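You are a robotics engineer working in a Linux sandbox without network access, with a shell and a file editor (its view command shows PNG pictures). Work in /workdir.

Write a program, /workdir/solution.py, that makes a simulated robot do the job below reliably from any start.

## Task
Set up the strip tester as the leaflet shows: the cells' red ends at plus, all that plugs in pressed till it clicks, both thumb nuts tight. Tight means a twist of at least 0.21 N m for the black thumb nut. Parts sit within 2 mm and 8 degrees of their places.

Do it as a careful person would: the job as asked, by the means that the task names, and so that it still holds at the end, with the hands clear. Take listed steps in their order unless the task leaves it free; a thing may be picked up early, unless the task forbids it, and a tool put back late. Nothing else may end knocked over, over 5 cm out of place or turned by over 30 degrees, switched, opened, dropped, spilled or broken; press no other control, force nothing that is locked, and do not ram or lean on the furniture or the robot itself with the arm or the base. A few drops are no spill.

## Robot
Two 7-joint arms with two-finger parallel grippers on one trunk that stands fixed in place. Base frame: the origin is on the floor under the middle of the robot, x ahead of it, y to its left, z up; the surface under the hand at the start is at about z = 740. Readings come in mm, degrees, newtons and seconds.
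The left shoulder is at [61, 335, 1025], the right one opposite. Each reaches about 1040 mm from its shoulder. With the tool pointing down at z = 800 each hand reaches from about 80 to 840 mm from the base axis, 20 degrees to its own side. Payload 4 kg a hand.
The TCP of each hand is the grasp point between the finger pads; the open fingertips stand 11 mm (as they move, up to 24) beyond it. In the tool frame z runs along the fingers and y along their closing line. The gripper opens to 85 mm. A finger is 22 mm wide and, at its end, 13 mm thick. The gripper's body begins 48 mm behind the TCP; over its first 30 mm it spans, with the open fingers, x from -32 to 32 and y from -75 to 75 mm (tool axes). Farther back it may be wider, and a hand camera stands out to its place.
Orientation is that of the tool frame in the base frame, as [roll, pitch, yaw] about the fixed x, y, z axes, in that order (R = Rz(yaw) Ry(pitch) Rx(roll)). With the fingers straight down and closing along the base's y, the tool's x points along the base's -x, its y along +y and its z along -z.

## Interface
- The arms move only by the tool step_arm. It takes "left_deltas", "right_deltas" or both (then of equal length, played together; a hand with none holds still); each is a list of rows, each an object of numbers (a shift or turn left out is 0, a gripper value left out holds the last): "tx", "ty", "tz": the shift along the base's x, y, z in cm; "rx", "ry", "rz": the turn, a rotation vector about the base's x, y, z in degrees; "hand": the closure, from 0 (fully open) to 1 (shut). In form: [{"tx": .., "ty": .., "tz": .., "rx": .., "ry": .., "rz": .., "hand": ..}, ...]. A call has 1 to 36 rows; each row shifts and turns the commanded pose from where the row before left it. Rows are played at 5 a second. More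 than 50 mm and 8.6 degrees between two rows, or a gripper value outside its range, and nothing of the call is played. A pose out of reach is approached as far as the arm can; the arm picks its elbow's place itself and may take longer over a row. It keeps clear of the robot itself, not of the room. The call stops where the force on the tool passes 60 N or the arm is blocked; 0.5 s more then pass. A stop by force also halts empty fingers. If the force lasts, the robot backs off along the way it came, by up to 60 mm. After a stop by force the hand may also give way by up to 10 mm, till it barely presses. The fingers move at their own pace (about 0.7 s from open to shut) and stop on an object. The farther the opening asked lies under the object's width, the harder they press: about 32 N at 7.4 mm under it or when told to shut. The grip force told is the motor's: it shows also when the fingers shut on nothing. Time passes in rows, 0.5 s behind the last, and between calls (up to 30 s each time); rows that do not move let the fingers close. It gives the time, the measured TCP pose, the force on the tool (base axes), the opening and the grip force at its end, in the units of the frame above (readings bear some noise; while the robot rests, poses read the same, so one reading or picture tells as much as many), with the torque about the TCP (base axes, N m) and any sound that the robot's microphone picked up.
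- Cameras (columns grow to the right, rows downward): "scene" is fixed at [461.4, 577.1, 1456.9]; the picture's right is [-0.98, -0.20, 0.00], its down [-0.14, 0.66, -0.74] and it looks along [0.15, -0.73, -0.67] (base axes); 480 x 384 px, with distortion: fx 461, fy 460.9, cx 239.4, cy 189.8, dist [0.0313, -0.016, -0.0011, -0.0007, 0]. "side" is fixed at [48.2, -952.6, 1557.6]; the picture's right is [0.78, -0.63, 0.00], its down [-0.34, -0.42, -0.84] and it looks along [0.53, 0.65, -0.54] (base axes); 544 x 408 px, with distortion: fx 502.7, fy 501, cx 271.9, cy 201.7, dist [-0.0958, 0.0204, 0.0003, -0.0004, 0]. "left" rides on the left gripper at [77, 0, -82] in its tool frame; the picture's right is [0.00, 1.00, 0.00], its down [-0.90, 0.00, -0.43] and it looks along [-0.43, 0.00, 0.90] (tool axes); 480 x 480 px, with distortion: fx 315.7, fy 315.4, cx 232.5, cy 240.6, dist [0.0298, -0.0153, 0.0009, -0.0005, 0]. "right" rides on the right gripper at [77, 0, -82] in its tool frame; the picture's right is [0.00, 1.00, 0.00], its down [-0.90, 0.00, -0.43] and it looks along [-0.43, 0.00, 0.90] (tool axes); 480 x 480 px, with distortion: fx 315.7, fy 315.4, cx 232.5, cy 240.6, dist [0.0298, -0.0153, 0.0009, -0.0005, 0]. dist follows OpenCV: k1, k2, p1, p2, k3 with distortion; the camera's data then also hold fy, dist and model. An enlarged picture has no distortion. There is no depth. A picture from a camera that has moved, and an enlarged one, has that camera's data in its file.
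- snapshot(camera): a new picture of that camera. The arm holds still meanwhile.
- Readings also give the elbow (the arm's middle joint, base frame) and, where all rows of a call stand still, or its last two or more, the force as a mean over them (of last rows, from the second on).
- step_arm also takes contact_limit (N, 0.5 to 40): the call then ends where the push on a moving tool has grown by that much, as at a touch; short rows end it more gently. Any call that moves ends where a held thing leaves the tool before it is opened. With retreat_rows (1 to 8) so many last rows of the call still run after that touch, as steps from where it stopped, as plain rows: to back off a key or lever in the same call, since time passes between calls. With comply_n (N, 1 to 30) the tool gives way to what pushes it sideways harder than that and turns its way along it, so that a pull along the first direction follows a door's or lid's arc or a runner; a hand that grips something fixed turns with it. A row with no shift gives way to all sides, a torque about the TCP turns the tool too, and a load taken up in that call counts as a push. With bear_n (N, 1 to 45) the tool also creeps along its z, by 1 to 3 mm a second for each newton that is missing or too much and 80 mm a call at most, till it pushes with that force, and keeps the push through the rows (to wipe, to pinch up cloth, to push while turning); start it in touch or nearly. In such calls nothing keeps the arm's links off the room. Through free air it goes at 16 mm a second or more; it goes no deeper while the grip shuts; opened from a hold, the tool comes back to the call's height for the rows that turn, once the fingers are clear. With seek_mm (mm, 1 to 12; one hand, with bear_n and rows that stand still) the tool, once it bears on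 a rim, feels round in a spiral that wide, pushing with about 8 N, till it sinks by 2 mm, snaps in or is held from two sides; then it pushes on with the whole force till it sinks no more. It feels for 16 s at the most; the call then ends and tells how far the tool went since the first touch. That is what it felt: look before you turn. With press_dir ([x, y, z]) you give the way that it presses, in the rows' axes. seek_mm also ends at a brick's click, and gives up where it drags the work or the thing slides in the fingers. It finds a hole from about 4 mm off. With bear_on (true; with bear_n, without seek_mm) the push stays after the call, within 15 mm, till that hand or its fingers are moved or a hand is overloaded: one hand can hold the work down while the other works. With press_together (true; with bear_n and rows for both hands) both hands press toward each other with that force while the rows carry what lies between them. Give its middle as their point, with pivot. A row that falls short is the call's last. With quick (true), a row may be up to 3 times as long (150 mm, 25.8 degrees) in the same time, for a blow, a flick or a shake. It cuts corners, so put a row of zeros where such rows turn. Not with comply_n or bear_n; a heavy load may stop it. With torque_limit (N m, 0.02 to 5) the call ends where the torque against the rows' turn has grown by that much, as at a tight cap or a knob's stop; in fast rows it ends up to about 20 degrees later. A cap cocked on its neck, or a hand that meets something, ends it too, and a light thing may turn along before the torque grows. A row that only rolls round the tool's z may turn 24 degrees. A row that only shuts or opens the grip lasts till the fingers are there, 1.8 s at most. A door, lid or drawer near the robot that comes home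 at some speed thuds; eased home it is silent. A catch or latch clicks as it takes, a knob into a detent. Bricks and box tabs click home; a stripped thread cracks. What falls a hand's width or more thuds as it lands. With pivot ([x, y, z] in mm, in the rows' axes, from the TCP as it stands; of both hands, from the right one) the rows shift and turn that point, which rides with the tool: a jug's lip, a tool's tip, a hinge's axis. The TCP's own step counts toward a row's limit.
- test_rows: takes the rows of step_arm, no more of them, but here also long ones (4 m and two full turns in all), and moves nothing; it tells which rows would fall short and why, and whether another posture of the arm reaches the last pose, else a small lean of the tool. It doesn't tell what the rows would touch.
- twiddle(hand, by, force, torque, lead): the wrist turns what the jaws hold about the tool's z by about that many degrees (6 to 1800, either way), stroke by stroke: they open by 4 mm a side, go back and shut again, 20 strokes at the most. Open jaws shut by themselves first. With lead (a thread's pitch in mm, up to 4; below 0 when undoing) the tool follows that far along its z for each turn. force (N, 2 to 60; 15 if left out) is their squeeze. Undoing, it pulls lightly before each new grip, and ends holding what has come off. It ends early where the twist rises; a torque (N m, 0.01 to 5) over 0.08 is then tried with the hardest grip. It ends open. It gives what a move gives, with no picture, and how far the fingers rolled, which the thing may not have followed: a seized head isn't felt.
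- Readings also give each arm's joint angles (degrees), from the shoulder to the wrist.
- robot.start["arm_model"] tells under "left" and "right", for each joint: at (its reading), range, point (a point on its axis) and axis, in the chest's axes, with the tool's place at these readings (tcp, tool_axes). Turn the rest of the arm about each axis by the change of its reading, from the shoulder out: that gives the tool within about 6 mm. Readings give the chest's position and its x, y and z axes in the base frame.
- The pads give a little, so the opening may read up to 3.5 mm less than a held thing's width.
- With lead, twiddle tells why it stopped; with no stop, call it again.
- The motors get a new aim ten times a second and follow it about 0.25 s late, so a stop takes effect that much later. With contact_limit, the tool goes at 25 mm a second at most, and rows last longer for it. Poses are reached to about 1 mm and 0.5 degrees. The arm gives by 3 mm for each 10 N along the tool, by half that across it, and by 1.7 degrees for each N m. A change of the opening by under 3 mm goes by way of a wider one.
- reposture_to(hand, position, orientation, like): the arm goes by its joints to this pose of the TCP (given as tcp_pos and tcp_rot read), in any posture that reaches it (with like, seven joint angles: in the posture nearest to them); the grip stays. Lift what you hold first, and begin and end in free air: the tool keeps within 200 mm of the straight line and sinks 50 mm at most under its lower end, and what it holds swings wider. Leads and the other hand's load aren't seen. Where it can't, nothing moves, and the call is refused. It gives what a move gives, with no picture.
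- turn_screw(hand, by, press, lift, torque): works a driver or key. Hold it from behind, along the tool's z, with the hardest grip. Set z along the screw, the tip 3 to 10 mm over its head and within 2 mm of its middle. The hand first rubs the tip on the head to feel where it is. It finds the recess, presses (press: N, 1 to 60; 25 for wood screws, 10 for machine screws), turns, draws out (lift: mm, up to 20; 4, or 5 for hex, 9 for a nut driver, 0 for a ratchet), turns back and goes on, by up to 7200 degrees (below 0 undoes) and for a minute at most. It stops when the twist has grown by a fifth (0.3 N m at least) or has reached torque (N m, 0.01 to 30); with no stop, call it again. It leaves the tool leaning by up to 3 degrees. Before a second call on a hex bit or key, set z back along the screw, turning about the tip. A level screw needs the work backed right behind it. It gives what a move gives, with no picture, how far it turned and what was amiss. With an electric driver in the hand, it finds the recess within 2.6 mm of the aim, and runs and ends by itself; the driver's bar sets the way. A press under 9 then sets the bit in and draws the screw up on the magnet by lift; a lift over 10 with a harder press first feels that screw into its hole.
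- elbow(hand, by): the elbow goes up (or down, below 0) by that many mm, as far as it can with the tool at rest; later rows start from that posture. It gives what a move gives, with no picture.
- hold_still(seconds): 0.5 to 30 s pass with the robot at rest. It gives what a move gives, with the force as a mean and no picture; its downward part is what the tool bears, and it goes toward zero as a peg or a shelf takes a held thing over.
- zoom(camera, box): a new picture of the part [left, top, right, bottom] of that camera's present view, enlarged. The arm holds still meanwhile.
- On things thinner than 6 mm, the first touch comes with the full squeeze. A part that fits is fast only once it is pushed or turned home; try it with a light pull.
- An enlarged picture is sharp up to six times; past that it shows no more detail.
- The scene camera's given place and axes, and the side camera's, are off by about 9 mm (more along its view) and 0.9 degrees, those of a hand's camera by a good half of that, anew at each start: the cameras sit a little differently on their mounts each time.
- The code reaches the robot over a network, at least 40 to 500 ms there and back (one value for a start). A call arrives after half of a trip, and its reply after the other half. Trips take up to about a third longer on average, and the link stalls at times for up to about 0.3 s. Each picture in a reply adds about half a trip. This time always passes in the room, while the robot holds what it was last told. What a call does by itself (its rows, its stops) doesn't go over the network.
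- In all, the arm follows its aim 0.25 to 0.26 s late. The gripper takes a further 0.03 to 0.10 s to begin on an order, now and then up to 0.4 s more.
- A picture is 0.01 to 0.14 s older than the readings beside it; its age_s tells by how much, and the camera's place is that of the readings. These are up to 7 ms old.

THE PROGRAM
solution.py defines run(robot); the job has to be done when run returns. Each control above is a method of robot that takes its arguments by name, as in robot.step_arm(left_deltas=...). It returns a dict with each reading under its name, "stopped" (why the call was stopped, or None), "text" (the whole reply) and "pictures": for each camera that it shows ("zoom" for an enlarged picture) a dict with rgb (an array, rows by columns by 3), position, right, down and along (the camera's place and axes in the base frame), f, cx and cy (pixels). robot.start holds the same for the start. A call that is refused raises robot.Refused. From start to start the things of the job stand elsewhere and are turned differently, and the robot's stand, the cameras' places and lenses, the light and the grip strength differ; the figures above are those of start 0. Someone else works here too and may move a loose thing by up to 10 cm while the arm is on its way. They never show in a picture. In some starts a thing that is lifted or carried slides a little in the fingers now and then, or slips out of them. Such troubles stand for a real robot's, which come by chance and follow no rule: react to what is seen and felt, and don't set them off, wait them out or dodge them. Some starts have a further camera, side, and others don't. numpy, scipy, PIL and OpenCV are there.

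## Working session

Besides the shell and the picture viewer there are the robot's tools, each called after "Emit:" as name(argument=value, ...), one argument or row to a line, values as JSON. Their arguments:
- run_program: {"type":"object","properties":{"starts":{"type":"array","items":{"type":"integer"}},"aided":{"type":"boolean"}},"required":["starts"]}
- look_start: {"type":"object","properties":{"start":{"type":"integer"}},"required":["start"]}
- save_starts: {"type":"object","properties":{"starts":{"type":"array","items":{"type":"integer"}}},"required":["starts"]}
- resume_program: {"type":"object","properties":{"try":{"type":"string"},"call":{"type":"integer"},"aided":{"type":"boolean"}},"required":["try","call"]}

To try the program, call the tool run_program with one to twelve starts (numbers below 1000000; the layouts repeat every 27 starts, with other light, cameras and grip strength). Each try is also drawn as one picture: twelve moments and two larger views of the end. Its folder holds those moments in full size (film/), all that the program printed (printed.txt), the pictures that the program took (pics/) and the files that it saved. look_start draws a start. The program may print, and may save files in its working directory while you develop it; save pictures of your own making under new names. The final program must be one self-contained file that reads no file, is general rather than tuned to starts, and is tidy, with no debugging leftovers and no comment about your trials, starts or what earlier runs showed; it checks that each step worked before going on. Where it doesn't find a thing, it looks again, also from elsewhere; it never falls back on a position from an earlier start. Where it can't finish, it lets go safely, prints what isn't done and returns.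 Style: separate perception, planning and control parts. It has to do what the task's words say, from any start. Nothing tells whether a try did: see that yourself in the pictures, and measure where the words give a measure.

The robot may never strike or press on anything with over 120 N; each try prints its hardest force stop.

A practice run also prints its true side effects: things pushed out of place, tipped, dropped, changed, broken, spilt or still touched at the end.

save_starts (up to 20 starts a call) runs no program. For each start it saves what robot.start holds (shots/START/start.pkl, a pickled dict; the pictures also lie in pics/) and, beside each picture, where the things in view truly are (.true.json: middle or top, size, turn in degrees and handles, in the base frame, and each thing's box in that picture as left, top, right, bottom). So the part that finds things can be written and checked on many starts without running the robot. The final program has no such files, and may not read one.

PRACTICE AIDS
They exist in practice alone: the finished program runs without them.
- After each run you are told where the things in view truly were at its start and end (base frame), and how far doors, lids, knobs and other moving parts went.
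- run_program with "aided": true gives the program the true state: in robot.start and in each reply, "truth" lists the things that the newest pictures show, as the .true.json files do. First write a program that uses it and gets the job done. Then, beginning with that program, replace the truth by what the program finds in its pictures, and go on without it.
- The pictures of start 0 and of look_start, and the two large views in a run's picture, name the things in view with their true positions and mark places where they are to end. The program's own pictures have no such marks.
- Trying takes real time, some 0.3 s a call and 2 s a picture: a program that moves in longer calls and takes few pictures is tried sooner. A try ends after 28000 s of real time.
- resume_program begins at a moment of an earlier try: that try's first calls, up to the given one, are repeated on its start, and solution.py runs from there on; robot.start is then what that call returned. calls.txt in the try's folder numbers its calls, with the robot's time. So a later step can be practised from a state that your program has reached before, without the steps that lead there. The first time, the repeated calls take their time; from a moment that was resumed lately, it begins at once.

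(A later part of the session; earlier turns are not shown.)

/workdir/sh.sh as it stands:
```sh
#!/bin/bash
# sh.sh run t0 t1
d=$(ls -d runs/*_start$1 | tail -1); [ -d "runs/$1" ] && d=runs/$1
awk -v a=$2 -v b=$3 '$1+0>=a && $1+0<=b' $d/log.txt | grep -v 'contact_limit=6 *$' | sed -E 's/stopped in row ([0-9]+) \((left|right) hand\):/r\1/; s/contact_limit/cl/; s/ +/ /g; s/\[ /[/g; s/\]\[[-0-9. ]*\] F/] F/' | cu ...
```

```bash
cd /workdir; python3 st_ins.py 25 s | grep -E "FAIL|pop|^n |\[[ 0-9]*\]$" | cut -c1-190
```

```text
n seek seekok fail pop
probe block [88 49 33 16  0]
end stop [24  6  6  0  1]
sample strip [12  0  0  0  0]
spacer sleeve [27  5  3  3  0]
press plate [12  1  1  0  0]
thumb nut [24  7  7  0  0]
cell [24 24 23  1  0]
fuse [11 11 11  0  0]
relay [11 11 11  0  0]
green lamp [11  2  2  0  0]
red lamp [11  3  3  0  0]
025 222 475 sleeve FAIL  v49 0.96(-0.0,0.1,-0d) low 39.4 sw 18 
025 226 537 d stop OK pop v57 1.00(0.4,0.5,-1d) low 9.7 sw 27 seek [-3.   2.3 -9.7] 28 True
025 226 717 sleeve FAIL  v79 0.90(-6.0,9.3,169d) v80 0.94(-1.2,1.4,0d) low 55.2 sw 3 seek [ -1.1  -3.6 -14.5] 5 True
025 226 731 sleeve FAIL  v81 0.91(0.2,0.1,-0d) low 55.5 sw 5 seek [ -0.2  -4.5 -14.5] 6 True
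025 229 815 cell FAIL  v68 0.60(0.1,0.0,-1d) low 12.9 sw 39 seek [-0.4 -1.  -8.2] 41 True
025 243 222  block FAIL  v31 0.99(0.2,0.0,-0d) low 4.8 sw 49 seek [-1.1 -0.9 -0.2] 48 True
025 243 241  block FAIL  v32 0.98(0.1,-0.1,-0d) low 4.7 sw 46 seek [ 0.  -0.2 -0.5] 44 False
025 243 371  block FAIL  v41 0.85(0.2,-0.0,-0d) low 4.4 sw 11 seek [-2.  -0.8 -0.3] 13 False
025 243 401  block FAIL  v42 0.86(0.1,-0.2,-1d) low 4.5 sw 11 seek [-0.7 -2.  -0.8] 11 False
025 243 492  block FAIL  v48 0.98(0.2,0.0,-0d) low 4.7 sw 47 seek [-0.6 -1.  -0.6] 46 False
025 243 570  block FAIL  v52 0.91(0.3,0.2,-1d) low 9.1 sw 4 seek [-0.3 -2.  -5.5] 5 False
025 243 600  block FAIL  v53 0.89(-0.2,-0.1,1d) low 4.2 sw 1 seek [-0.5 -1.3 -0.6] 2 False
025 243 690  block FAIL  v59 0.92(0.2,-0.2,-1d) low 5.8 sw 7 seek [-1.  -1.2 -1.9] 7 False
025 243 806  block FAIL  v65 0.99(-0.7,-0.5,2d) low 4.8 sw 26 seek [ 0.1  0.3 -1. ] 22 False
025 243 917  block FAIL  v71 0.99(0.2,0.0,-0d) low 4.4 sw 33 seek [-1.1 -0.6  0.2] 33 True
025 243 937  block FAIL  v72 0.99(0.1,-0.0,0d) low 4.5 sw 33 seek [-0.3 -1.1 -0.4] 33 False
025 243 1020  block FAIL  v78 0.98(-0.1,-0.1,1d) low 4.7 sw 30 seek [-0.9 -0.8 -0.6] 28 False
025 243 1050  block FAIL  v79 0.99(0.1,0.0,0d) low 4.5 sw 28 seek [-1.3 -1.2  0. ] 29 False
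025 243 1132  block FAIL  v85 0.99(-0.0,-0.0,1d) low 4.7 sw 30 seek [-1.1 -1.2 -0.4] 30 False
025 243 1163  block FAIL  v86 0.98(-0.0,0.0,-0d) low 9.4 sw 29 seek [ 0.1 -0.8 -5.6] 31 False
025 243 1245  block FAIL  v92 0.98(0.8,0.4,-1d) low 5.0 sw 33 seek [-0.7 -1.1 -0.5] 31 False
```

```bash
cd /workdir; ./sh.sh 226 380 760 165 | grep -v "plan#\|EXAMINE\|examine\|travel . [0-9]* .* e \[-\?[01]\.. -\?[01]\.. -\?[01]\..\]" | head -90
```

```text
 394.5 . seek R 3 [758.2 -116.2 807.6] y-90 l[1 31] e [-2.0 1.0 -9.8] 1.3 F [0.2 -1.6 9.0] T [-10 23 3] w47.9/42 sw31 bear_n=10 seek_mm=4 
 394.5 insert -> True
 396.6 . release R 5 [755.1 -116.5 828.0] y-90 l[0 31] e [-2.8 -0.3 -5.0] 0.3 F [-0.8 0.4 0.4] T [1 -1 -2] w66.5/0 sw30 
 399.4 ~ sight end stop v42 s0.99 c1.00 [-0.9 0.7 -0.0][-0.0 -0.0 0.1]
 399.4 TAKE <move 4.9 R <end stop [813.6 244.6 756.0] t0 h37 s0.77> pick [802.1 235.9 771.5] y-143 l[40 30] w48 to [759.5 29.0 774.0] fit>
 404.2 . travel R 13 [767.9 210.4 834.2] y-143 l[40 30] e [2.4 2.3 -0.9] 0.2 F [-1.2 -0.4 0.4] T [0 -1 0] w66.5/0 sw3 39,66,4,55,-16,9,12 
 404.2 ~ sight end stop v43 s0.99 c1.00 [0.3 -0.0 -0.0][0.0 -0.0 -0.4]
 406.2 . travel R 4 [798.2 234.2 798.7] y-143 l[40 30] e [-4.1 -1.8 -1.2] 0.1 F [-0.2 -0.3 -0.4] T [0 -1 -3] w66.5/0 sw5 40,75,8,40,-16,15,9 
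 408.0 . slide R 6 [805.0 236.1 772.8] y-143 l[40 30] e [2.7 0.1 1.3] 0.1 F [0.0 0.5 0.0] T [1 0 0] w66.5/0 sw7 cl=5 
 408.8 . slide R 1 [803.7 235.8 772.8] y-143 l[40 30] e [1.4 -0.2 1.3] 0.1 F [-0.3 0.1 0.4] T [3 3 1] w66.5/0 sw5 cl=5 
 410.4 . slide R 1 [803.8 235.5 771.9] y-143 l[40 30] e [1.5 -0.5 0.4] 0.4 F [0.6 0.4 -0.5] T [-2 1 -1] w66.5/0 sw4 cl=5 
 412.1 . take R 1 [803.8 235.6 772.0] y-143 l[40 30] e [0.9 -0.2 0.3] 0.2 F [-0.1 -0.5 -0.3] T [-4 1 1] w48.1/41 sw4 
 413.4 . slide R 3 [802.4 236.2 778.6] y-143 l[40 30] e [-0.9 0.5 0.8] 0.2 F [0.3 0.1 -0.3] T [-1 3 1] w48.1/41 sw5 cl=12 
 414.6 . slide R 3 [802.6 236.4 800.0] y-143 l[40 30] e [-0.3 0.5 -0.1] 0.1 F [-0.3 0.1 -0.6] T [6 -2 2] w46.8/2 sw7 
 414.6 take -> <end stop [-3.5 -1.1 20.7] t130 h0 s0.99>
 414.6 FIT R <end stop [-3.5 -1.1 20.7] t130 h0 s0.99> [759.5 29.0 774.0]
 416.0 . travel R 23 [801.6 236.0 796.9] y-143 l[40 30] e [42.1 220.6 -52.9] 53.2 F [-0.7 -0.7 -2.4] T [12 -17 -3] w0.1/31 sw7 40,76,8,38,-16,17,9 STOP:r1 the held t
 417.1 . still_holds R 2 [802.4 236.6 800.0] y-143 l[40 30] e [0.8 0.6 3.1] 0.1 F [0.1 0.1 0.7] T [-2 -1 1] w0.1/30 sw7 
 418.5 . slide R 4 [803.3 235.9 830.6] y-143 l[40 30] e [0.9 -0.7 0.6] 0.1 F [-0.5 -0.2 0.2] T [3 -1 -2] w0.1/31 sw5 
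 418.5 SEARCH end stop [818.2 247.1 814.9]
 418.5 SCAN [818.2 247.1 760.0]
 418.5 PARK R
 424.8 . park R 22 [379.6 -469.6 1027.5] y-70 l[0 0] e [-0.4 0.4 -2.5] 0.2 F [-0.4 0.2 -0.5] T [-3 1 -3] w0.1/30 sw3 
 424.8 park -> True
 428.5 . travel L 12 [777.6 244.3 966.1] y100 l[12 0] e [2.6 -1.8 2.3] 0.2 F [-0.8 -0.2 0.2] T [0 1 -3] w85.3/0 sw6 10,55,8,35,-6,79,75 
 430.6 . travel L 3 [743.4 289.4 947.7] y100 l[21 -12] e [-1.5 0.9 -2.9] 0.3 F [-0.3 -0.5 -0.1] T [-2 -1 2] w85.3/0 sw1 -3,42,-1,68,-15,51,90 
 433.0 . travel L 6 [755.5 355.2 929.2] y120 l[18 -31] e [-1.9 2.8 0.1] 0.2 F [0.1 0.7 -0.5] T [-3 1 -1] w85.3/0 sw8 -21,53,-9,56,-31,65,88 
 436.3 hunt#0 v44+4 r160 27s <end stop [802.1 243.2 756.0] t180 h42 s0.73> <end stop [681.3 76.1 786.8] t80 h20 s0.33> <end stop [781.8 84.9 796.3] t82 h110 s0.31>
 475.2 . travel L 7 [764.5 263.6 958.0] y160 l[11 -6] e [-1.0 -0.9 -2.0] 0.1 F [0.3 0.1 -0.9] T [1 2 -2] w85.3/0 sw9 7,53,12,41,-16,77,22 
 475.2 hunt#1 v48+4 r12 11s <end stop [801.8 243.0 756.0] t0 h42 s0.91>
 475.2 AUDIT
 475.2 VERIFY <end stop [758.6 -109.1 790.0] t0 h-90 s1.00>
 496.4 . travel L 3 [716.2 -36.2 978.6] y140 l[12 -21] e [-0.7 0.1 -2.1] 0.1 F [-0.1 -0.7 -0.8] T [0 3 2] w85.3/0 sw4 23,52,-2,42,-14,67,20 
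 496.4 ~ verify end stop v52 s0.97 c1.00 [0.2 -0.7 -0.0][0.0 -0.0 -0.0]
 496.4 verify -> True
 496.4 TAKE <move 5.2 R <end stop [801.8 243.0 756.0] t0 h42 s0.91> pick [791.7 233.9 771.4] y-138 l[31 28] w48 to [759.5 29.0 774.0] fit>
 496.4 PARK L
 501.9 . park L 16 [376.3 468.3 1030.2] y70 l[0 0] e [-3.7 -1.7 0.2] 0.2 F [-0.3 0.6 -0.3] T [-3 3 1] w85.3/0 sw1 
 501.9 park -> True
 508.2 . travel R 21 [758.8 210.1 836.5] y-138 l[31 28] e [-3.5 2.9 -4.8] 0.2 F [0.1 -0.1 0.5] T [0 1 -2] w66.6/0 sw4 36,67,-1,45,-7,27,12 
 508.2 PARK R None True
 514.4 . park R 21 [386.8 -471.4 1035.3] y-70 l[0 0] e [6.8 -1.4 5.3] 0.2 F [0.3 -0.3 0.4] T [-2 1 1] w66.6/0 sw4 
 515.8 REPOSTURE_TO [array([-31.8, 7.6, -9.2, 101.5, 1.3, 71.1, 132.1])] None
 515.8 park -> True
 522.0 . travel R 21 [765.6 205.2 841.3] y-137 l[31 28] e [3.3 -2.0 -0.0] 0.5 F [-0.9 0.2 -0.2] T [0 0 0] w66.6/0 sw1 37,67,4,44,-15,28,17 
 522.0 ~ sight end stop v56 s0.98 c1.00 [0.5 0.2 -0.0][-0.0 0.0 -0.0]
 523.9 . travel R 4 [789.5 235.9 801.9] y-138 l[30 28] e [-2.6 1.7 -1.3] 0.4 F [0.2 -0.5 -0.6] T [5 1 2] w66.6/0 sw3 38,79,6,24,-14,37,12 
 526.7 . slide R 7 [791.9 236.4 771.0] y-138 l[31 28] e [-0.3 2.3 -0.4] 0.2 F [-0.3 0.3 0.2] T [2 -2 1] w66.6/0 sw0 cl=5 
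 527.5 . slide R 1 [791.7 234.9 772.2] y-138 l[31 28] e [-0.5 0.8 0.8] 0.2 F [0.3 0.1 -0.9] T [-3 4 2] w66.6/0 sw1 cl=5 
 529.3 . take R 1 [791.9 234.9 771.6] y-138 l[31 28] e [-0.1 0.5 -0.1] 0.1 F [0.9 -0.3 0.1] T [3 0 3] w48.1/42 sw3 
 530.5 . slide R 3 [792.5 233.9 778.2] y-138 l[31 28] e [0.5 -0.7 0.5] 0.1 F [-0.2 0.3 -0.5] T [1 2 -1] w48.1/41 sw2 cl=12 
 531.7 . slide R 3 [791.7 233.2 798.4] y-138 l[31 28] e [-0.5 -1.1 -1.5] 0.0 F [0.2 0.2 -0.5] T [-2 -1 -1] w48.1/41 sw2 
 531.7 take -> <end stop [-0.4 0.7 20.5] t138 h-0 s0.98>
 531.7 FIT R <end stop [-0.4 0.7 20.5] t138 h-0 s0.98> [759.5 29.0 774.0]
 537.4 . travel R 23 [757.1 17.1 846.9] y-90 l[0 41] e [-2.4 1.4 -2.5] 0.4 F [0.2 0.8 -1.3] T [0 -4 -1] w48.1/42 sw26 7,76,-24,27,-18,71,84 
 537.4 ~ inhand end stop v57 s1.00 [0.4 0.3 0.5][0.3 -0.6 0.1]
 537.4 INSERT R <end stop [-0.0 0.3 21.0] t138 h-0 s1.00> [759.1 14.9 805.5] [759.5 29.0 774.0]
 540.0 . slide R 8 [758.4 13.5 819.8] y-90 l[0 42] e [-0.7 -1.4 1.3] 0.2 F [-0.4 1.5 0.2] T [2 -1 0] w48.1/42 sw27 cl=4 
 542.1 . lower R 9 [761.3 14.0 815.2] y-90 l[0 42] e [2.2 -0.9 12.7] 0.2 F [-0.7 -0.6 0.6] T [-2 1 0] w48.1/42 sw27 cl=4 STOP:r7 TOUCH
 548.2 . seek R 3 [758.3 16.3 805.5] y-90 l[0 42] e [-3.0 2.3 -9.7] 0.4 F [0.2 -0.4 1.1] T [-1 0 -1] w48.1/41 sw28 bear_n=10 seek_mm=4 STOP:r3 it sank and bears agai
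 548.2 insert -> True
 550.1 . release R 5 [758.6 18.2 831.9] y-90 l[0 42] e [0.4 1.9 -0.4] 0.1 F [0.5 -0.5 0.2] T [0 3 1] w66.7/0 sw26 
 551.9 ~ sight end stop v58 s0.99 c1.00 [-0.7 0.9 -0.0][-0.0 -0.0 0.1]
 551.9 PRESS <probe block [759.5 -8.9 787.5] t0 h-0 s1.00>
 551.9 PARK R
 556.9 . park R 16 [380.0 -473.3 1030.2] y-70 l[0 0] e [0.0 -3.3 0.2] 0.2 F [-0.9 0.1 -0.2] T [2 -1 -2] w66.7/0 sw4 
 556.9 park -> True
 566.7 . slide L 12 [756.4 -7.3 825.1] y165 l[19 -5] e [0.9 0.6 6.4] 0.1 F [-2.0 0.8 6.0] T [-2 9 -3] w0.0/32 sw8 cl=11 
 568.0 . slide L 3 [752.4 -8.3 842.3] y165 l[19 -5] e [-3.1 -0.4 -4.4] 0.1 F [0.1 0.0 0.5] T [3 -1 1] w0.0/32 sw8 
 568.0 VERIFY <probe block [759.5 -8.9 787.5] t0 h-0 s1.00>
 570.7 . travel L 7 [677.5 -8.2 981.2] y140 l[24 0] e [2.0 1.4 3.1] 0.2 F [0.3 0.2 -0.9] T [1 0 -2] w85.2/0 sw7 40,44,11,59,6,58,5 
 572.9 . travel L 5 [640.0 -10.3 953.9] y160 l[36 0] e [2.2 -1.0 -2.7] 0.3 F [0.0 -0.7 0.0] T [1 1 1] w85.2/0 sw16 56,38,26,84,11,32,-26 
 579.6 ~ verify probe block v59 s0.93 c1.00 [-0.4 0.3 1.2][0.2 0.6 -0.2]
 579.6 verify -> True
 579.6 PRESS <probe block [759.5 12.1 787.5] t0 h-0 s1.00>
 586.1 . slide L 12 [757.8 17.8 824.7] y105 l[8 -29] e [-0.1 -0.4 6.1] 0.4 F [-2.5 2.4 7.7] T [8 2 5] w0.0/30 sw17 cl=11 HEARD:snap
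 587.3 . slide L 3 [756.8 19.6 842.2] y105 l[7 -29] e [-1.1 1.4 -4.4] 0.5 F [-0.3 0.1 0.6] T [-1 -6 -1] w0.0/30 sw18 
 587.3 VERIFY <probe block [759.5 12.1 787.5] t0 h-0 s1.00>
 591.0 . travel L 12 [687.9 -33.4 977.7] y140 l[21 12] e [1.0 -2.4 -0.2] 0.5 F [0.0 0.1 -0.2] T [-2 4 0] w84.7/0 sw13 43,57,17,31,8,82,4 
 599.1 ~ verify probe block v63 s0.93 c0.99 [-0.3 0.2 0.3][0.4 -0.4 -0.0]
 599.1 verify -> True
 599.1 TAKE <move 5.5 R <sample strip [585.3 -115.5 754.5] t0 h-90 s0.68> pick [585.2 -133.5 776.7] y-90 l[0 20] w34 to [758.7 -39.7 800.0] fit>
 599.1 PARK L
 608.3 . park L 17 [376.6 468.9 1030.5] y70 l[0 0] e [-3.4 -1.1 0.5] 0.1 F [-0.2 0.6 -0.6] T [-2 0 0] w84.7/0 sw2 
 608.3 park -> True
 611.8 ~ sight sample strip v67 s0.89 c1.00 [0.0 0.0 -0.0][-0.0 0.0 -0.0]
 613.7 . travel R 4 [584.5 -131.4 802.1] y-90 l[0 20] e [-0.6 2.1 0.4] 0.3 F [-0.7 0.6 0.0] T [0 -1 3] w52.4/0 sw17 -2,49,-21,87,-6,42,83 
 615.6 . slide R 6 [585.8 -133.4 777.4] y-90 l[0 20] e [0.6 0.1 0.7] 0.2 F [0.0 -0.6 0.3] T [-4 -3 -2] w52.4/0 sw17 cl=5 
 616.4 . slide R 1 [585.3 -132.9 776.3] y-90 l[0 20] e [0.1 0.6 -0.4] 0.3 F [-0.1 0.0 0.1] T [1 0 -2] w52.4/0 sw17 cl=5 
 617.6 . take R 1 [585.4 -133.0 776.5] y-90 l[0 20] e [0.1 0.3 -0.0] 0.2 F [-0.4 -0.4 -0.2] T [0 0 2] w34.0/41 sw17 
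```

```bash
cd /workdir && ls src && wc -l src/* && cat src/p10_job.py
```

```text
p0_head.py
p10_job.py
p1_geometry.py
p2_hand.py
p3_kit.py
p4_vision.py
p5_tester.py
p6_parts.py
p6b_hunt.py
p7_bench.py
p8_plan.py
p8b_route.py
p9_rig.py
x_debug.py
x_drop.py
x_e1.py
x_lib.py
x_model.py
x_pop.py
x_survey.py
x_t1.py
    11 src/p0_head.py
   481 src/p10_job.py
   223 src/p1_geometry.py
   208 src/p2_hand.py
   190 src/p3_kit.py
   186 src/p4_vision.py
   105 src/p5_tester.py
   255 src/p6_parts.py
   192 src/p6b_hunt.py
   130 src/p7_bench.py
   299 src/p8_plan.py
   170 src/p8b_route.py
   110 src/p9_rig.py
    86 src/x_debug.py
    18 src/x_drop.py
    40 src/x_e1.py
    89 src/x_lib.py
     1 src/x_model.py
    18 src/x_pop.py
    35 src/x_survey.py
    17 src/x_t1.py
  2864 total
# ======================================================================================
# Control: the job
# ======================================================================================

TIGHT = 0.21
MOST_TRIES = 16
MOST_SCANS = 24


class Job:
    """Surveys the bench and fits the parts in the leaflet's order, checking each."""

    def __init__(self, robot):
        self.rig = Rig(robot)
        self.arms = self.rig.arms
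        self.bench = None
        self.busy = None
        self.shaken = False
        self.scans = 0

    # ---- Getting about

    def park(self, arm, held=None, afresh=False):
        """Take an arm home, and see that it has its usual posture there. Gives whether it got there."""
        if not arm.twisted:
            self.rig.follow(arm, route(Relief(self.bench), arm, arm.home, *bulk([arm.opening], held)))
        if arm.pose.gap(arm.home)[0] > 100:
            way = [arm.aim, arm.aim.raised(arm.home.p[2] - arm.aim.p[2]), Pose(arm.home.p + [60, -100 * arm.side, 0], arm.aim.R)]
            self.rig.follow(arm, [arm.drawn_in(pose) for pose in in_rows(way, 30)])
        self.rig.untangle(arm, afresh)
        return arm.pose.gap(arm.home)[0] < 100

    def employ(self, arm):
        """Have only this arm out over the bench."""
        if self.busy not in (None, arm) and not (self.park(self.busy) or self.park(self.busy)):
            raise Trouble(f"the {self.busy.name} arm could not be taken out of the way")
        self.busy = arm

    def travel(self, arm, goal, opening=None, held=None, relief=None):
        """Move through free air to a goal, if need be by way of a fresh posture. Gives whether the hand got there."""
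        relief = relief or Relief(self.bench)
        points, pads = bulk([arm.opening, opening or arm.opening], held)
        for again in (False, True):
            if again or arm.twisted:
                self.park(arm, held, True)
            if self.rig.follow(arm, route(relief, arm, goal, points, pads), opening):
                return False
            distance, angle = arm.pose.gap(arm.drawn_in(goal))
            if distance < 5 and angle < 3:
                return True
        arm.shunned.append(goal)
        return False

    # ---- Looking

    def survey(self):
        """Find the tester, calibrate the hand cameras on it, and map the parts and the clutter."""
        guess = rough_tester([View(picture) for picture in self.rig.robot.start["pictures"].values()])
        for attempt in range(3):
            if attempt or guess is None:
                for arm in self.arms:
                    self.rig.glide(arm, arm.home.shifted([-60 * attempt, 0, 0]))
                guess = rough_tester(self.rig.room_views())
            if guess is None:
                continue
            rows, closeups, scouts = self.sweep(guess)
            views = [view for row in rows for view in row]
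            tester = calibrate(views + closeups, guess)
            if tester:
                break
        else:
            raise Trouble("the tester was not found")
        white_balance(views, tester)
        self.bench = bench = Bench(tester)
        bench.add_loose(find_parts(views, tester.apply([-30, 0, 0]), (320, KIT_WIDTH + 15), bench.missing, bench.fixed))
        bench.fixtures = find_parts(views, tester.apply([-170, 0, 0]), (110, 290), dict.fromkeys(HOLDERS, 1),
                                    bench.fixed + bench.loose)
        bench.map_clutter(np.vstack([stereo_points(a, b) for row in rows + scouts for a, b in zip(row, row[1:])]))

    def sweep(self, tester):
        """Take the survey's pictures: rows of views of the table, close views of the tester, and pairs of the leaflets."""
        def look(arm, station, *zoom):
            self.rig.glide(arm, station)
            return self.rig.picture(arm, *zoom)

        rows, closeups, scouts = [], [], []
        for arm in self.arms:
            self.rig.glide(arm, arm.home)
            self.rig.untangle(arm)
        for arm in self.arms:
            near, far = survey_stations(arm, tester)
            rows.append([look(arm, station) for station in near])
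            closeups.append(look(arm, tester_station(arm, tester), tester.apply([0, -20, 0]), 130))
            rows.append([look(arm, station) for station in far])
            scouts.append([look(arm, station) for station in scout_stations(arm, tester)])
            self.rig.glide(arm, arm.home)
            self.rig.untangle(arm)
        return rows, closeups, scouts

    def look_round(self, target, radius=None):
        """Pictures of a point from several sides: whole views, or enlarged to a radius about it."""
        relief, views = Relief(self.bench), []
        arm = min(self.arms, key=lambda arm: vantage(relief, arm, target, -UP, 300)[1] + (arm is not self.busy))
        self.employ(arm)
        for sight in [(0.1, 0.35, -1), (0.45, 0, -1), (0.1, -0.35, -1), (-0.2, 0, -1)]:
            pose, cost = vantage(relief, arm, target, sight, 300)
            if np.isfinite(cost):
                self.travel(arm, pose, FULL_OPENING, relief=relief)
                views.append(self.rig.picture(arm, target, radius))
        return views

    def examine(self, part, reach=12):
        """Look closely for a loose part within reach of where it's thought to be. Gives whether it was found and entered."""
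        bench, views = self.bench, self.look_round(part.centre, part.kind.shape.radius + reach + 6)
        found = likeliest(part.kind, views, part.centre, reach, bench.ground(), bench.solid, [part.pose])
        if found and bench.trust(found[0]) > SURE:
            found[0].examined = True
            bench.add_loose(found[:1])
            return True
        return False

    def verify(self, part):
        """Whether close pictures from several sides show a part sitting at its place on the tester."""
        views = self.look_round(part.centre, part.kind.shape.radius + 12)
        seen = refit(part, views, self.blockers(part), [1.5, 1.5, 1.5, 2, 2, 2], (2, 1.2, 0.8))
        proud = seen.corners[:, 2].max() - part.corners[:, 2].max()
        return seen.score > 0.85 * SURE and seen.sits_at(part.pose, 3.5 if part.kind.clicks else 2.7, 5) and proud < 3.7

    def confirm(self, part):
        """Check on a part that is entered as fitted. If it isn't in its place, find it."""
        if not self.verify(part):
            self.bench.fitted.remove(part)
            self.search(part.kind, part.centre)

    def search(self, kind, near):
        """Look for the missing parts of a kind: at the open places near a point, round that point, then all over the table."""
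        bench = self.bench
        for other, place in next(filter(None, open_places(bench))):
            part = Part(kind, place)
            if other is kind and bench.missing[kind] and np.linalg.norm((place.p - near)[:2]) < 35 and self.verify(part):
                part.slack = kind.clicks or kind is NUT
                bench.fitted.append(part)
        spots = [bench.tester.pose.apply([x, y, 0]) for x in (-160, 60) for y in (-330, -110, 110, 330)]
        for spot in [near] + sorted(spots, key=lambda spot: np.linalg.norm(spot - near)):
            if bench.missing[kind]:
                self.scan(np.r_[spot[:2], TABLE + 20])

    def scan(self, spot):
        """Look round a spot: check the loose parts that should be there, and enter the missing ones that are."""
        self.scans += 1
        if self.scans > MOST_SCANS:
            raise Trouble("the search led nowhere")
        bench, views = self.bench, self.look_round(spot)
        for part in list(bench.loose):
            if np.linalg.norm((part.centre - spot)[:2]) < 110 and len(views_of(part, views)) > 2:
                seen = settle(part, views, self.blockers(part))
                if seen.score < 1.25 * FOUND:
                    bench.loose.remove(part)
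                elif seen.score > SURE and not seen.sits_at(part.pose, 1.5, 3):
                    bench.loose[bench.loose.index(part)] = seen
        for sought in bench.missing:
            found = likeliest(sought, views, spot, 160, bench.ground(), bench.solid)
            for part in found[:2]:
                if bench.missing[sought] and part.score > 0.75 * found[0].score:
                    self.examine(part)

    def blockers(self, part):
        """The things that may hide a part."""
        return [thing.placed for thing in self.bench.solid if thing is not part]

    def sight(self, arm, part, spread, reaches):
        """A part as a close picture from where the hand is shows it."""
        view = self.rig.picture(arm, part.centre, max(part.kind.shape.radius + 20, 40))
        return refit(part, [view], self.blockers(part), spread, reaches)

    # ---- Handling

    def approach(self, move, opening):
        """Bring the open fingers just over a part, by a close look at it. Gives the part as seen and the pick, or None."""
        arm, part, bench = move.arm, move.part, self.bench
        relief, points = Relief(bench), bulk([opening])[0]
        self.employ(arm)
        if not self.travel(arm, hover(relief, arm, move.pick, points), opening, relief=relief):
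            return None
        seen = self.sight(arm, part, [3, 3, 0, 0, 0, 6], (3, 2, 1.2, 0.8))
        if seen.score < PLAIN and not part.examined:
            bench.loose.remove(part)
            if seen.score < 0.7 * FOUND or not self.examine(seen):
                self.search(part.kind, part.centre)
            return None
        if seen.score < SURE:
            seen = part
        distance, angle = seen.pose.gap(part.pose)
        pick = seen.pose @ part.pose.inverse() @ move.pick
        bench.loose[bench.loose.index(part)], seen.examined = seen, part.examined
        rise = np.clip(relief.shortfall(pick, points, 7) + 8, 25, 70)
        if distance < 3 and angle < 4 and self.travel(arm, pick.shifted(rise * way_out(pick)), relief=relief):
            return seen, pick
        return None

    def take(self, move):
        """Pick up a part. Gives it with its pose in the tool's frame, or None."""
        arm, rig = move.arm, self.rig
        opening = roomy_opening(Relief(self.bench, move.part), move.pick, move.width)
        part, pick = self.approach(move, opening) or (None, None)
        if not part:
            return None
        self.bench.loose.remove(part)
        start, ceiling = arm.aim, pick.p[2] + np.ptp(part.corners[:, 2]) / 10
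        for stride in (5, 2, 2, 2):
            if rig.slide(arm, pick, stride, contact_limit=5) or arm.pose.gap(pick)[0] < 1.8 and arm.pose.p[2] < ceiling:
                break
        if arm.pose.gap(pick)[0] < 3:
            rig.follow(arm, [0])
            held = Held(part.kind, arm.pose.inverse() @ part.pose, part.score, None if move.goal else arm.opening)
            held.examined = part.examined
            if arm.opening > 2.5 and abs(arm.opening - held.width) < 3:
                stuck = rig.slide(arm, arm.aim.raised(6), 3, contact_limit=12) or rig.slide(arm, arm.aim.raised(22), 9)
                if rig.still_holds(arm, held) and not stuck or arm.pose.p[2] > pick.p[2] + 20:
                    return held
        rig.release(arm, opening, start.p - arm.aim.p)
        for either in self.arms:
            either.shunned += [pick, pick @ Pose(R=about_z(180))]
        self.search(part.kind, part.centre)
        return None

    def bring(self, arm, held, goal, fitting):
        """Carry a part to just over a goal and see how it sits in the fingers.

        Gives the part as held and the tool pose that puts it at the goal; that is None if it can't be done.
        """
        kind, relief, examined, held = held.kind, Relief(self.bench), held.examined, held.squared()
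        snug = Relief(self.bench, sleeved=[goal]) if fitting and kind is SLEEVE else relief
        for _ in range(2):
            cost, tool = holding_stance(snug, arm, held, goal, fitting)
            if not self.rig.still_holds(arm, held) or cost > 2 * BLOCKED:
                return held, None
            cargo = held.pose.apply(kind.shape.points)
            above = tool.raised(max(kind.lead * fitting + 18, relief.shortfall(tool, cargo, 5) + 14))
            arrived = self.travel(arm, above, held=held, relief=relief)
            if not (self.rig.still_holds(arm, held) and arrived):
                return held, None
            seen = seen_in_hand(held, self.rig.picture(arm, arm.pose.apply(held.centre), max(kind.shape.radius + 12, 30)))
            if seen.score < SURE:
                return held, tool if examined or not fitting else None
            distance, angle = seen.pose.gap(held.pose)
            tool, held = tool @ held.pose @ seen.pose.inverse(), seen
            if distance < 3 and angle < 4:
                break
        return held, tool

    def insert(self, arm, held, tool, goal):
        """Lower the held part to the tool pose that puts it at a goal. Gives whether it went home."""
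        rig, kind = self.rig, held.kind
        tipped = Part(kind, goal).corners[:, 2].min() - Part(kind, tool @ held.pose).corners[:, 2].min()

        def short():
            return arm.pose.p[2] - tool.p[2] - np.clip(tipped, 0, 2)

        def home():
            return "snap" in rig.sounds and short() < 7 if kind.clicks else short() < (1.8 if kind is STRIP else 2.5)

        def lower(x=0.0, y=0.0):
            """From just over the rim, make up for the arm's error and come down till something is touched."""
            arm.settle(None)
            line = tool.shifted(self.bench.tester.pose.R @ [x, y, 0])
            way = [arm.aim, line.raised(kind.lead + 3), line.raised(-6 if kind.clicks else -3)]
            rig.follow(arm, [arm.drawn_in(pose) for pose in in_rows(way, 2.5, 2)], contact_limit=4)

        rig.heard("snap")
        rig.slide(arm, tool.raised(kind.lead + 4), 4, contact_limit=4)
        lower()
        if kind.clicks and not home() and short() < -4:
            return False
        if kind is STRIP:
            # Rubbing round on the pins would work the blocks loose, so the strip is lifted for each new try.
            for aside in [(0, 1.3), (0, -1.3), (1.3, 0), (-1.3, 0), (0, 0)]:
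                if rig.still_holds(arm, held) and not home():
                    lower(*aside)
        elif rig.still_holds(arm, held) and not home() and (kind.clicks or short() > kind.lead - 3):
            rig.seek(arm, 10, 4)
        if rig.still_holds(arm, held) and not home():
            rig.slide(arm, arm.aim.raised(-max(short(), 0) - 8), 1.5, contact_limit=16 if kind.clicks else 7)
        if kind is CELL and home():
            rig.slide(arm, arm.aim.raised(-max(short(), 0) - 4), 1, contact_limit=8)
        return home()

    def let_go(self, arm, held):
        """Open the fingers and draw them off the part. Gives the part where it was left."""
        part, tool = Part(held.kind, arm.pose @ held.pose), arm.pose
        opening = roomy_opening(Relief(self.bench, sleeved=[part.pose] * (held.kind is SLEEVE)), tool, held.width)
        self.bench.loose.append(part)
        height = np.clip(Relief(self.bench).shortfall(tool, bulk([opening])[0], 7) + 5, 15, 60)
        self.rig.release(arm, opening, height * way_out(tool))
        self.bench.loose.remove(part)
        return part

    def set_down(self, arm, held, rest=None):
        """Put the held part on the table: in a given pose if that can be done, else on any free spot as it is held."""
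        tool = None
        if rest:
            held, tool = self.bring(arm, held, rest, False)
        for _ in range(3):
            if tool is None:
                tool = spare_stance(self.bench, arm, held)
                tool = tool if tool and self.travel(arm, tool.raised(30), held=held) else None
                self.rig.still_holds(arm, held)
        if tool is None:
            raise Trouble(f"the {held.kind.name} could not be put down")
        self.rig.slide(arm, tool.raised(-12), 2.5, contact_limit=3)
        part = self.let_go(arm, Held(held.kind, held.pose, held.score, arm.opening))
        flat = laid_flat(part.kind, part.pose)
        if flat and rest:
            self.bench.add_loose([Part(part.kind, flat)])
        elif not self.examine(part, 35):
            self.search(part.kind, part.centre)

    def fit(self, arm, held, goal):
        """Fit the held part to its place and check it. Where it doesn't go home, put it down."""
        for _ in range(2):
            held, tool = self.bring(arm, held, goal, True)
            if tool is None:
                break
            if self.insert(arm, held, tool, goal):
                self.let_go(arm, held)
                part = Part(held.kind, goal)
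                part.slack = part.kind is NUT
                return self.inspect(arm, part, tool)
            self.rig.slide(arm, tool.raised(held.kind.lead + 18), 5)
        self.shaken |= held.kind in (STRIP, PLATE)
        self.set_down(arm, held, best_seat(self.bench, arm, held))

    def inspect(self, arm, part, tool):
        """See whether a part that was let go at a tool pose sits in its place. If so, enter it as fitted; else find it."""
        bench = self.bench
        bench.fitted.append(part)
        self.travel(arm, hover(Relief(bench), arm, tool, bulk([arm.opening])[0]))
        seen = self.sight(arm, part, [1.5, 1.5, 0, 0, 0, 2], (2, 1.2, 0.8))
        if not (seen.score > SURE and seen.sits_at(part.pose, 2.2, 4)):
            self.confirm(part)
        elif part.kind is STOP:
            part.pose = seen.pose

    def press(self, part):
        """Press a fitted part home with the shut fingertips."""
        arm, tool = pressing_stance(Relief(self.bench, part), self.arms, part)
        part.slack = False
        if arm:
            self.employ(arm)
            if self.travel(arm, tool.raised(15), 0.1):
                self.rig.slide(arm, tool.raised(-8), 2, contact_limit=11)
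                self.rig.slide(arm, tool.raised(20), 10)
        self.confirm(part)

    def tighten(self, nut):
        """Run a thumb nut down its post stroke by stroke, and turn it tight."""
        rig, bench = self.rig, self.bench
        down = nut.pose.raised(-NUT_TRAVEL)
        arm, stroke = nut_stroke(Relief(bench, nut), self.arms, down, self.busy)
        if arm:
            self.employ(arm)
        if not (arm and self.travel(arm, stroke[0].raised(30), 38)):
            raise Trouble("a thumb nut is out of reach")
        rig.slide(arm, stroke[0].raised(1), 5, contact_limit=5)
        arc, stride = STROKE_STEP * (len(stroke) - 1), 24 if angle_between(stroke[0].R[:, 2], -UP) < 5 else 16

        def at(angle):
            return stroke[0].swung(about_z(-angle), down.p)

        def swing(first, last):
            return [at(angle) for angle in np.linspace(first, last, int(abs(last - first) / stride) + 2)[1:]]

        def reached():
            return (stroke[0].heading - arm.pose.heading + 20) % 360 - 20

        def comes_tight():
            """Turn on in small steps, aiming at a good margin; the more the pads slip, the less of it is asked."""
            rig.follow(arm, [0])
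            for angle in np.arange(reached(), arc, 3)[1:16]:
                rig.follow(arm, [at(angle)])
                twists.append((arm.torque + np.cross(arm.pose.p - down.p, arm.force) / 1000)[2])
                margin = max(0.11 - 0.002 * len(twists), 0.035)
                if twists[-1] > TIGHT + 0.18 or np.mean(sorted(twists)[-2:]) > TIGHT + margin:
                    return True
            return False

        twists = [0.0]
        for _ in range(int(1.6 * 360 * NUT_TRAVEL / THREAD_PITCH / arc) + 3):
            if rig.follow(arm, [24, *swing(0, arc)], quick=True, torque_limit=0.13) and comes_tight():
                rig.release(arm, 38, 30 * UP)
                bench.fitted.remove(nut)
                return self.inspect(arm, Part(NUT, down), arm.pose.raised(-30))
            rig.follow(arm, [38, *[pose.raised(1) for pose in swing(reached(), 0)]], quick=True)
        raise Trouble("a thumb nut did not come tight")

    # ---- The whole

    def carry_out(self, move):
        """Make a move. Where the part is lost on the way, find it again."""
        arm, kind = move.arm, move.part.kind
        try:
            held = self.take(move)
            if held:
                (self.fit if move.fitting else self.set_down)(arm, held, move.goal)
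        except Lost:
            self.shaken = True
            self.rig.slide(arm, arm.aim.raised(30), 10)
            self.search(kind, arm.pose.p + fingertip(0) * arm.pose.R[:, 2])
        if self.rig.heard("pop"):
            self.bench.loosen((move.goal or move.pick).p)

    def audit(self):
        """After a mishap, check the fitted parts that nothing holds down yet."""
        fitted, self.shaken = self.bench.fitted, False
        if not any(part.kind is PLATE for part in fitted):
            for part in [part for part in fitted if part.kind in (STOP, STRIP)]:
                self.confirm(part)

    def advance(self):
        """Do what comes next: make a fitted part fast, clear the tester of a stray part, or fit the leaflet's next part."""
        bench = self.bench
        for part in bench.fitted:
            if part.slack and not bench.strays:
                return self.tighten(part) if part.kind is NUT else self.press(part)
        parts = bench.strays[:1]
        if parts:
            kind, self.shaken = parts[0].kind, True
            goals = [place for step in open_places(bench) for other, place in step if other is kind]
        elif self.shaken:
            return self.audit()
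        else:
            kind, goals = next_places(bench)
            parts = [part for part in bench.loose if part.kind is kind]
        if not parts:
            self.search(kind, bench.tester.centre)
            if bench.missing[kind] and not any(part.kind is kind for part in bench.loose):
                raise Trouble(f"the next {kind.name} was not found")
            return None
        move = best_move(bench, self.arms, parts, goals, self.busy, not bench.strays)
        if move is None:
            raise Trouble(f"no way to fit the next {kind.name} was found")
        return self.carry_out(move)

    def undone(self):
        """What is still to do, in words."""
        if not self.bench:
            return ["everything"]
        return ([f"{kind.name} (not fitted)" for step in open_places(self.bench) for kind, _ in step]
                + [f"{part.kind.name} (not fast)" for part in self.bench.fitted if part.slack])

    def do(self):
        """Do the job, for as long as it gets on."""
        self.survey()
        most = tries = 0
        while self.undone():
            if len(self.bench.fitted) > most:
                most, tries, self.scans = len(self.bench.fitted), 0, 0
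                for arm in self.arms:
                    arm.shunned.clear()
            tries += 1
            if tries > MOST_TRIES:
                raise Trouble("the tries led nowhere")
            self.advance()

    def finish(self):
        """Lay down what the hand may still hold, and take it clear of the bench."""
        arm = self.busy
        if arm:
            if arm.squeeze > 5 and arm.opening > 2.5:
                self.rig.slide(arm, arm.aim.raised(TABLE - arm.aim.p[2]), 5, contact_limit=3)
                self.rig.release(arm, arm.opening + 12, 40 * UP)
            self.park(arm)


def run(robot):
    job = Job(robot)
    try:
        job.do()
    except Exception as trouble:
        print(f"Stopped: {trouble}. Not done: {', '.join(job.undone())}.")
    job.finish()
```

```bash
cd /workdir && cat src/p9_rig.py && cat mk.sh
```

```text
# ======================================================================================
# Control: motions and pictures
# ======================================================================================

class Trouble(Exception):
    """Something that keeps the job from going on."""


class Lost(Exception):
    """The part that was held has left the fingers."""


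def closure(opening):
    return float(np.clip(1 - opening / FULL_OPENING, 0, 1))


class Rig:
    """Sends motions to the robot, takes pictures, and keeps the readings and the sounds heard."""

    def __init__(self, robot):
        self.robot = robot
        self.arms = [Arm(name, robot.start) for name in ("left", "right")]
        self.sounds = []

    def call(self, control, **arguments):
        reply = getattr(self.robot, control)(**arguments)
        for arm in self.arms:
            arm.read(reply)
        for line in reply["text"].splitlines():
            if line.startswith("heard:"):
                self.sounds += [sound.strip() for sound in line[6:].split(",")]
        return reply

    def heard(self, sound):
        """Whether that sound came since it was last asked for."""
        came = sound in self.sounds
        self.sounds = [other for other in self.sounds if other != sound]
        return came

    def follow(self, arm, steps, opening=None, **options):
        """Play one row for each step: a pose to go to, or an opening to wait for. Gives why it was stopped, or None.

        opening is one that the fingers take on the way.
        """
        rows, aim = [], arm.aim
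        for step in steps:
            if isinstance(step, Pose):
                change = [*(step.p - aim.p) / 10, *turn_vector(step.R @ aim.R.T)]
                rows.append(dict(zip(("tx", "ty", "tz", "rx", "ry", "rz"), map(float, change))))
                aim = step
            else:
                rows.append({"hand": closure(step)})
        if opening is not None:
            rows[0]["hand"] = closure(opening)
        for first in range(0, len(rows), 36):
            stopped = self.call("step_arm", **{f"{arm.name}_deltas": rows[first:first + 36]}, **options)["stopped"]
            if stopped:
                break
        arm.settle(None if stopped or "bear_n" in options else aim)
        return stopped

    def glide(self, arm, goal, opening=None):
        """Move straight to a goal, high over the table."""
        if self.follow(arm, in_rows(arm.legs([goal])[0]) + [arm.drawn_in(goal)], opening):
            raise Trouble(f"the {arm.name} arm was stopped on its way")

    def slide(self, arm, goal, stride, **options):
        """Move a short way along a straight line, by so many millimetres a row."""
        return self.follow(arm, [arm.drawn_in(pose) for pose in in_rows([arm.aim, goal], stride, 4)], **options)

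    def seek(self, arm, force, width):
        """Feel round for a hole below what the hand holds, and push it in."""
        self.follow(arm, [arm.aim] * 3, bear_n=force, seek_mm=width, press_dir=[0, 0, -1])

    def release(self, arm, opening, way):
        """Ease off, open the fingers, and shift the tool by way."""
        eased = arm.aim.shifted(arm.give * (np.linalg.norm(arm.force) > 3))
        self.follow(arm, [eased, opening, *map(arm.drawn_in, in_rows([eased, eased.shifted(way)], 10))])

    def still_holds(self, arm, held):
        """Whether the fingers hold a part as they did. Raises Lost where they are empty."""
        if abs(arm.opening - held.width) > 3.5:
            self.follow(arm, [0, 0])
        if arm.opening < 2.5:
            raise Lost
        return abs(arm.opening - held.width) <= 3.5

    def untangle(self, arm, always=False):
        """From high over the near side of the table, bring the arm home in its usual posture, unless it's there."""
        usual = arm.pose.gap(arm.home)[0] < 30 and arm.swivel < 28 and arm.joints[1] > 5 and not arm.twisted
        if arm.pose.p[2] > TABLE + 220 and arm.pose.p[0] < arm.home.p[0] + 180 and (always or not usual):
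            angles = Rotation.from_matrix(arm.home.R).as_euler("xyz", degrees=True)
            with contextlib.suppress(self.robot.Refused):
                self.call("reposture_to", hand=arm.name, position=arm.home.p.tolist(), orientation=angles.tolist(),
                          like=arm.HOME_JOINTS)
            arm.settle(None)

    def picture(self, arm, centre=None, radius=None):
        """A picture by a hand's camera: the whole view, or enlarged to a radius about a point."""
        corner, size = np.zeros(2), PICTURE_SIZE
        if radius:
            seen = (arm.pose @ arm.camera).local(centre)
            size = int(np.clip(2 * arm.focal * radius / max(seen[2], 1.0), 80, PICTURE_SIZE))
            corner = np.clip(seen[:2] / max(seen[2], 1.0) * arm.focal + arm.principal - size / 2, 0, PICTURE_SIZE - size)
        left, top = map(int, corner)
        return View(self.robot.zoom(camera=arm.name, box=[left, top, left + size, top + size])["pictures"]["zoom"], arm)

    def room_views(self):
        """New pictures by all the cameras."""
        return [View(self.robot.snapshot(camera=name)["pictures"][name]) for name in self.robot.start["pictures"]]
#!/bin/bash
cd /workdir; python3 build.py p0_head p1_geometry p2_hand p3_kit p4_vision p5_tester p6_parts p6b_hunt p7_bench p8_plan p8b_route p9_rig p10_job "$@" && python3 -c "import solution" && (python3 -m pyflakes solution.py 2>/dev/null | grep -v redefinition; true)
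```

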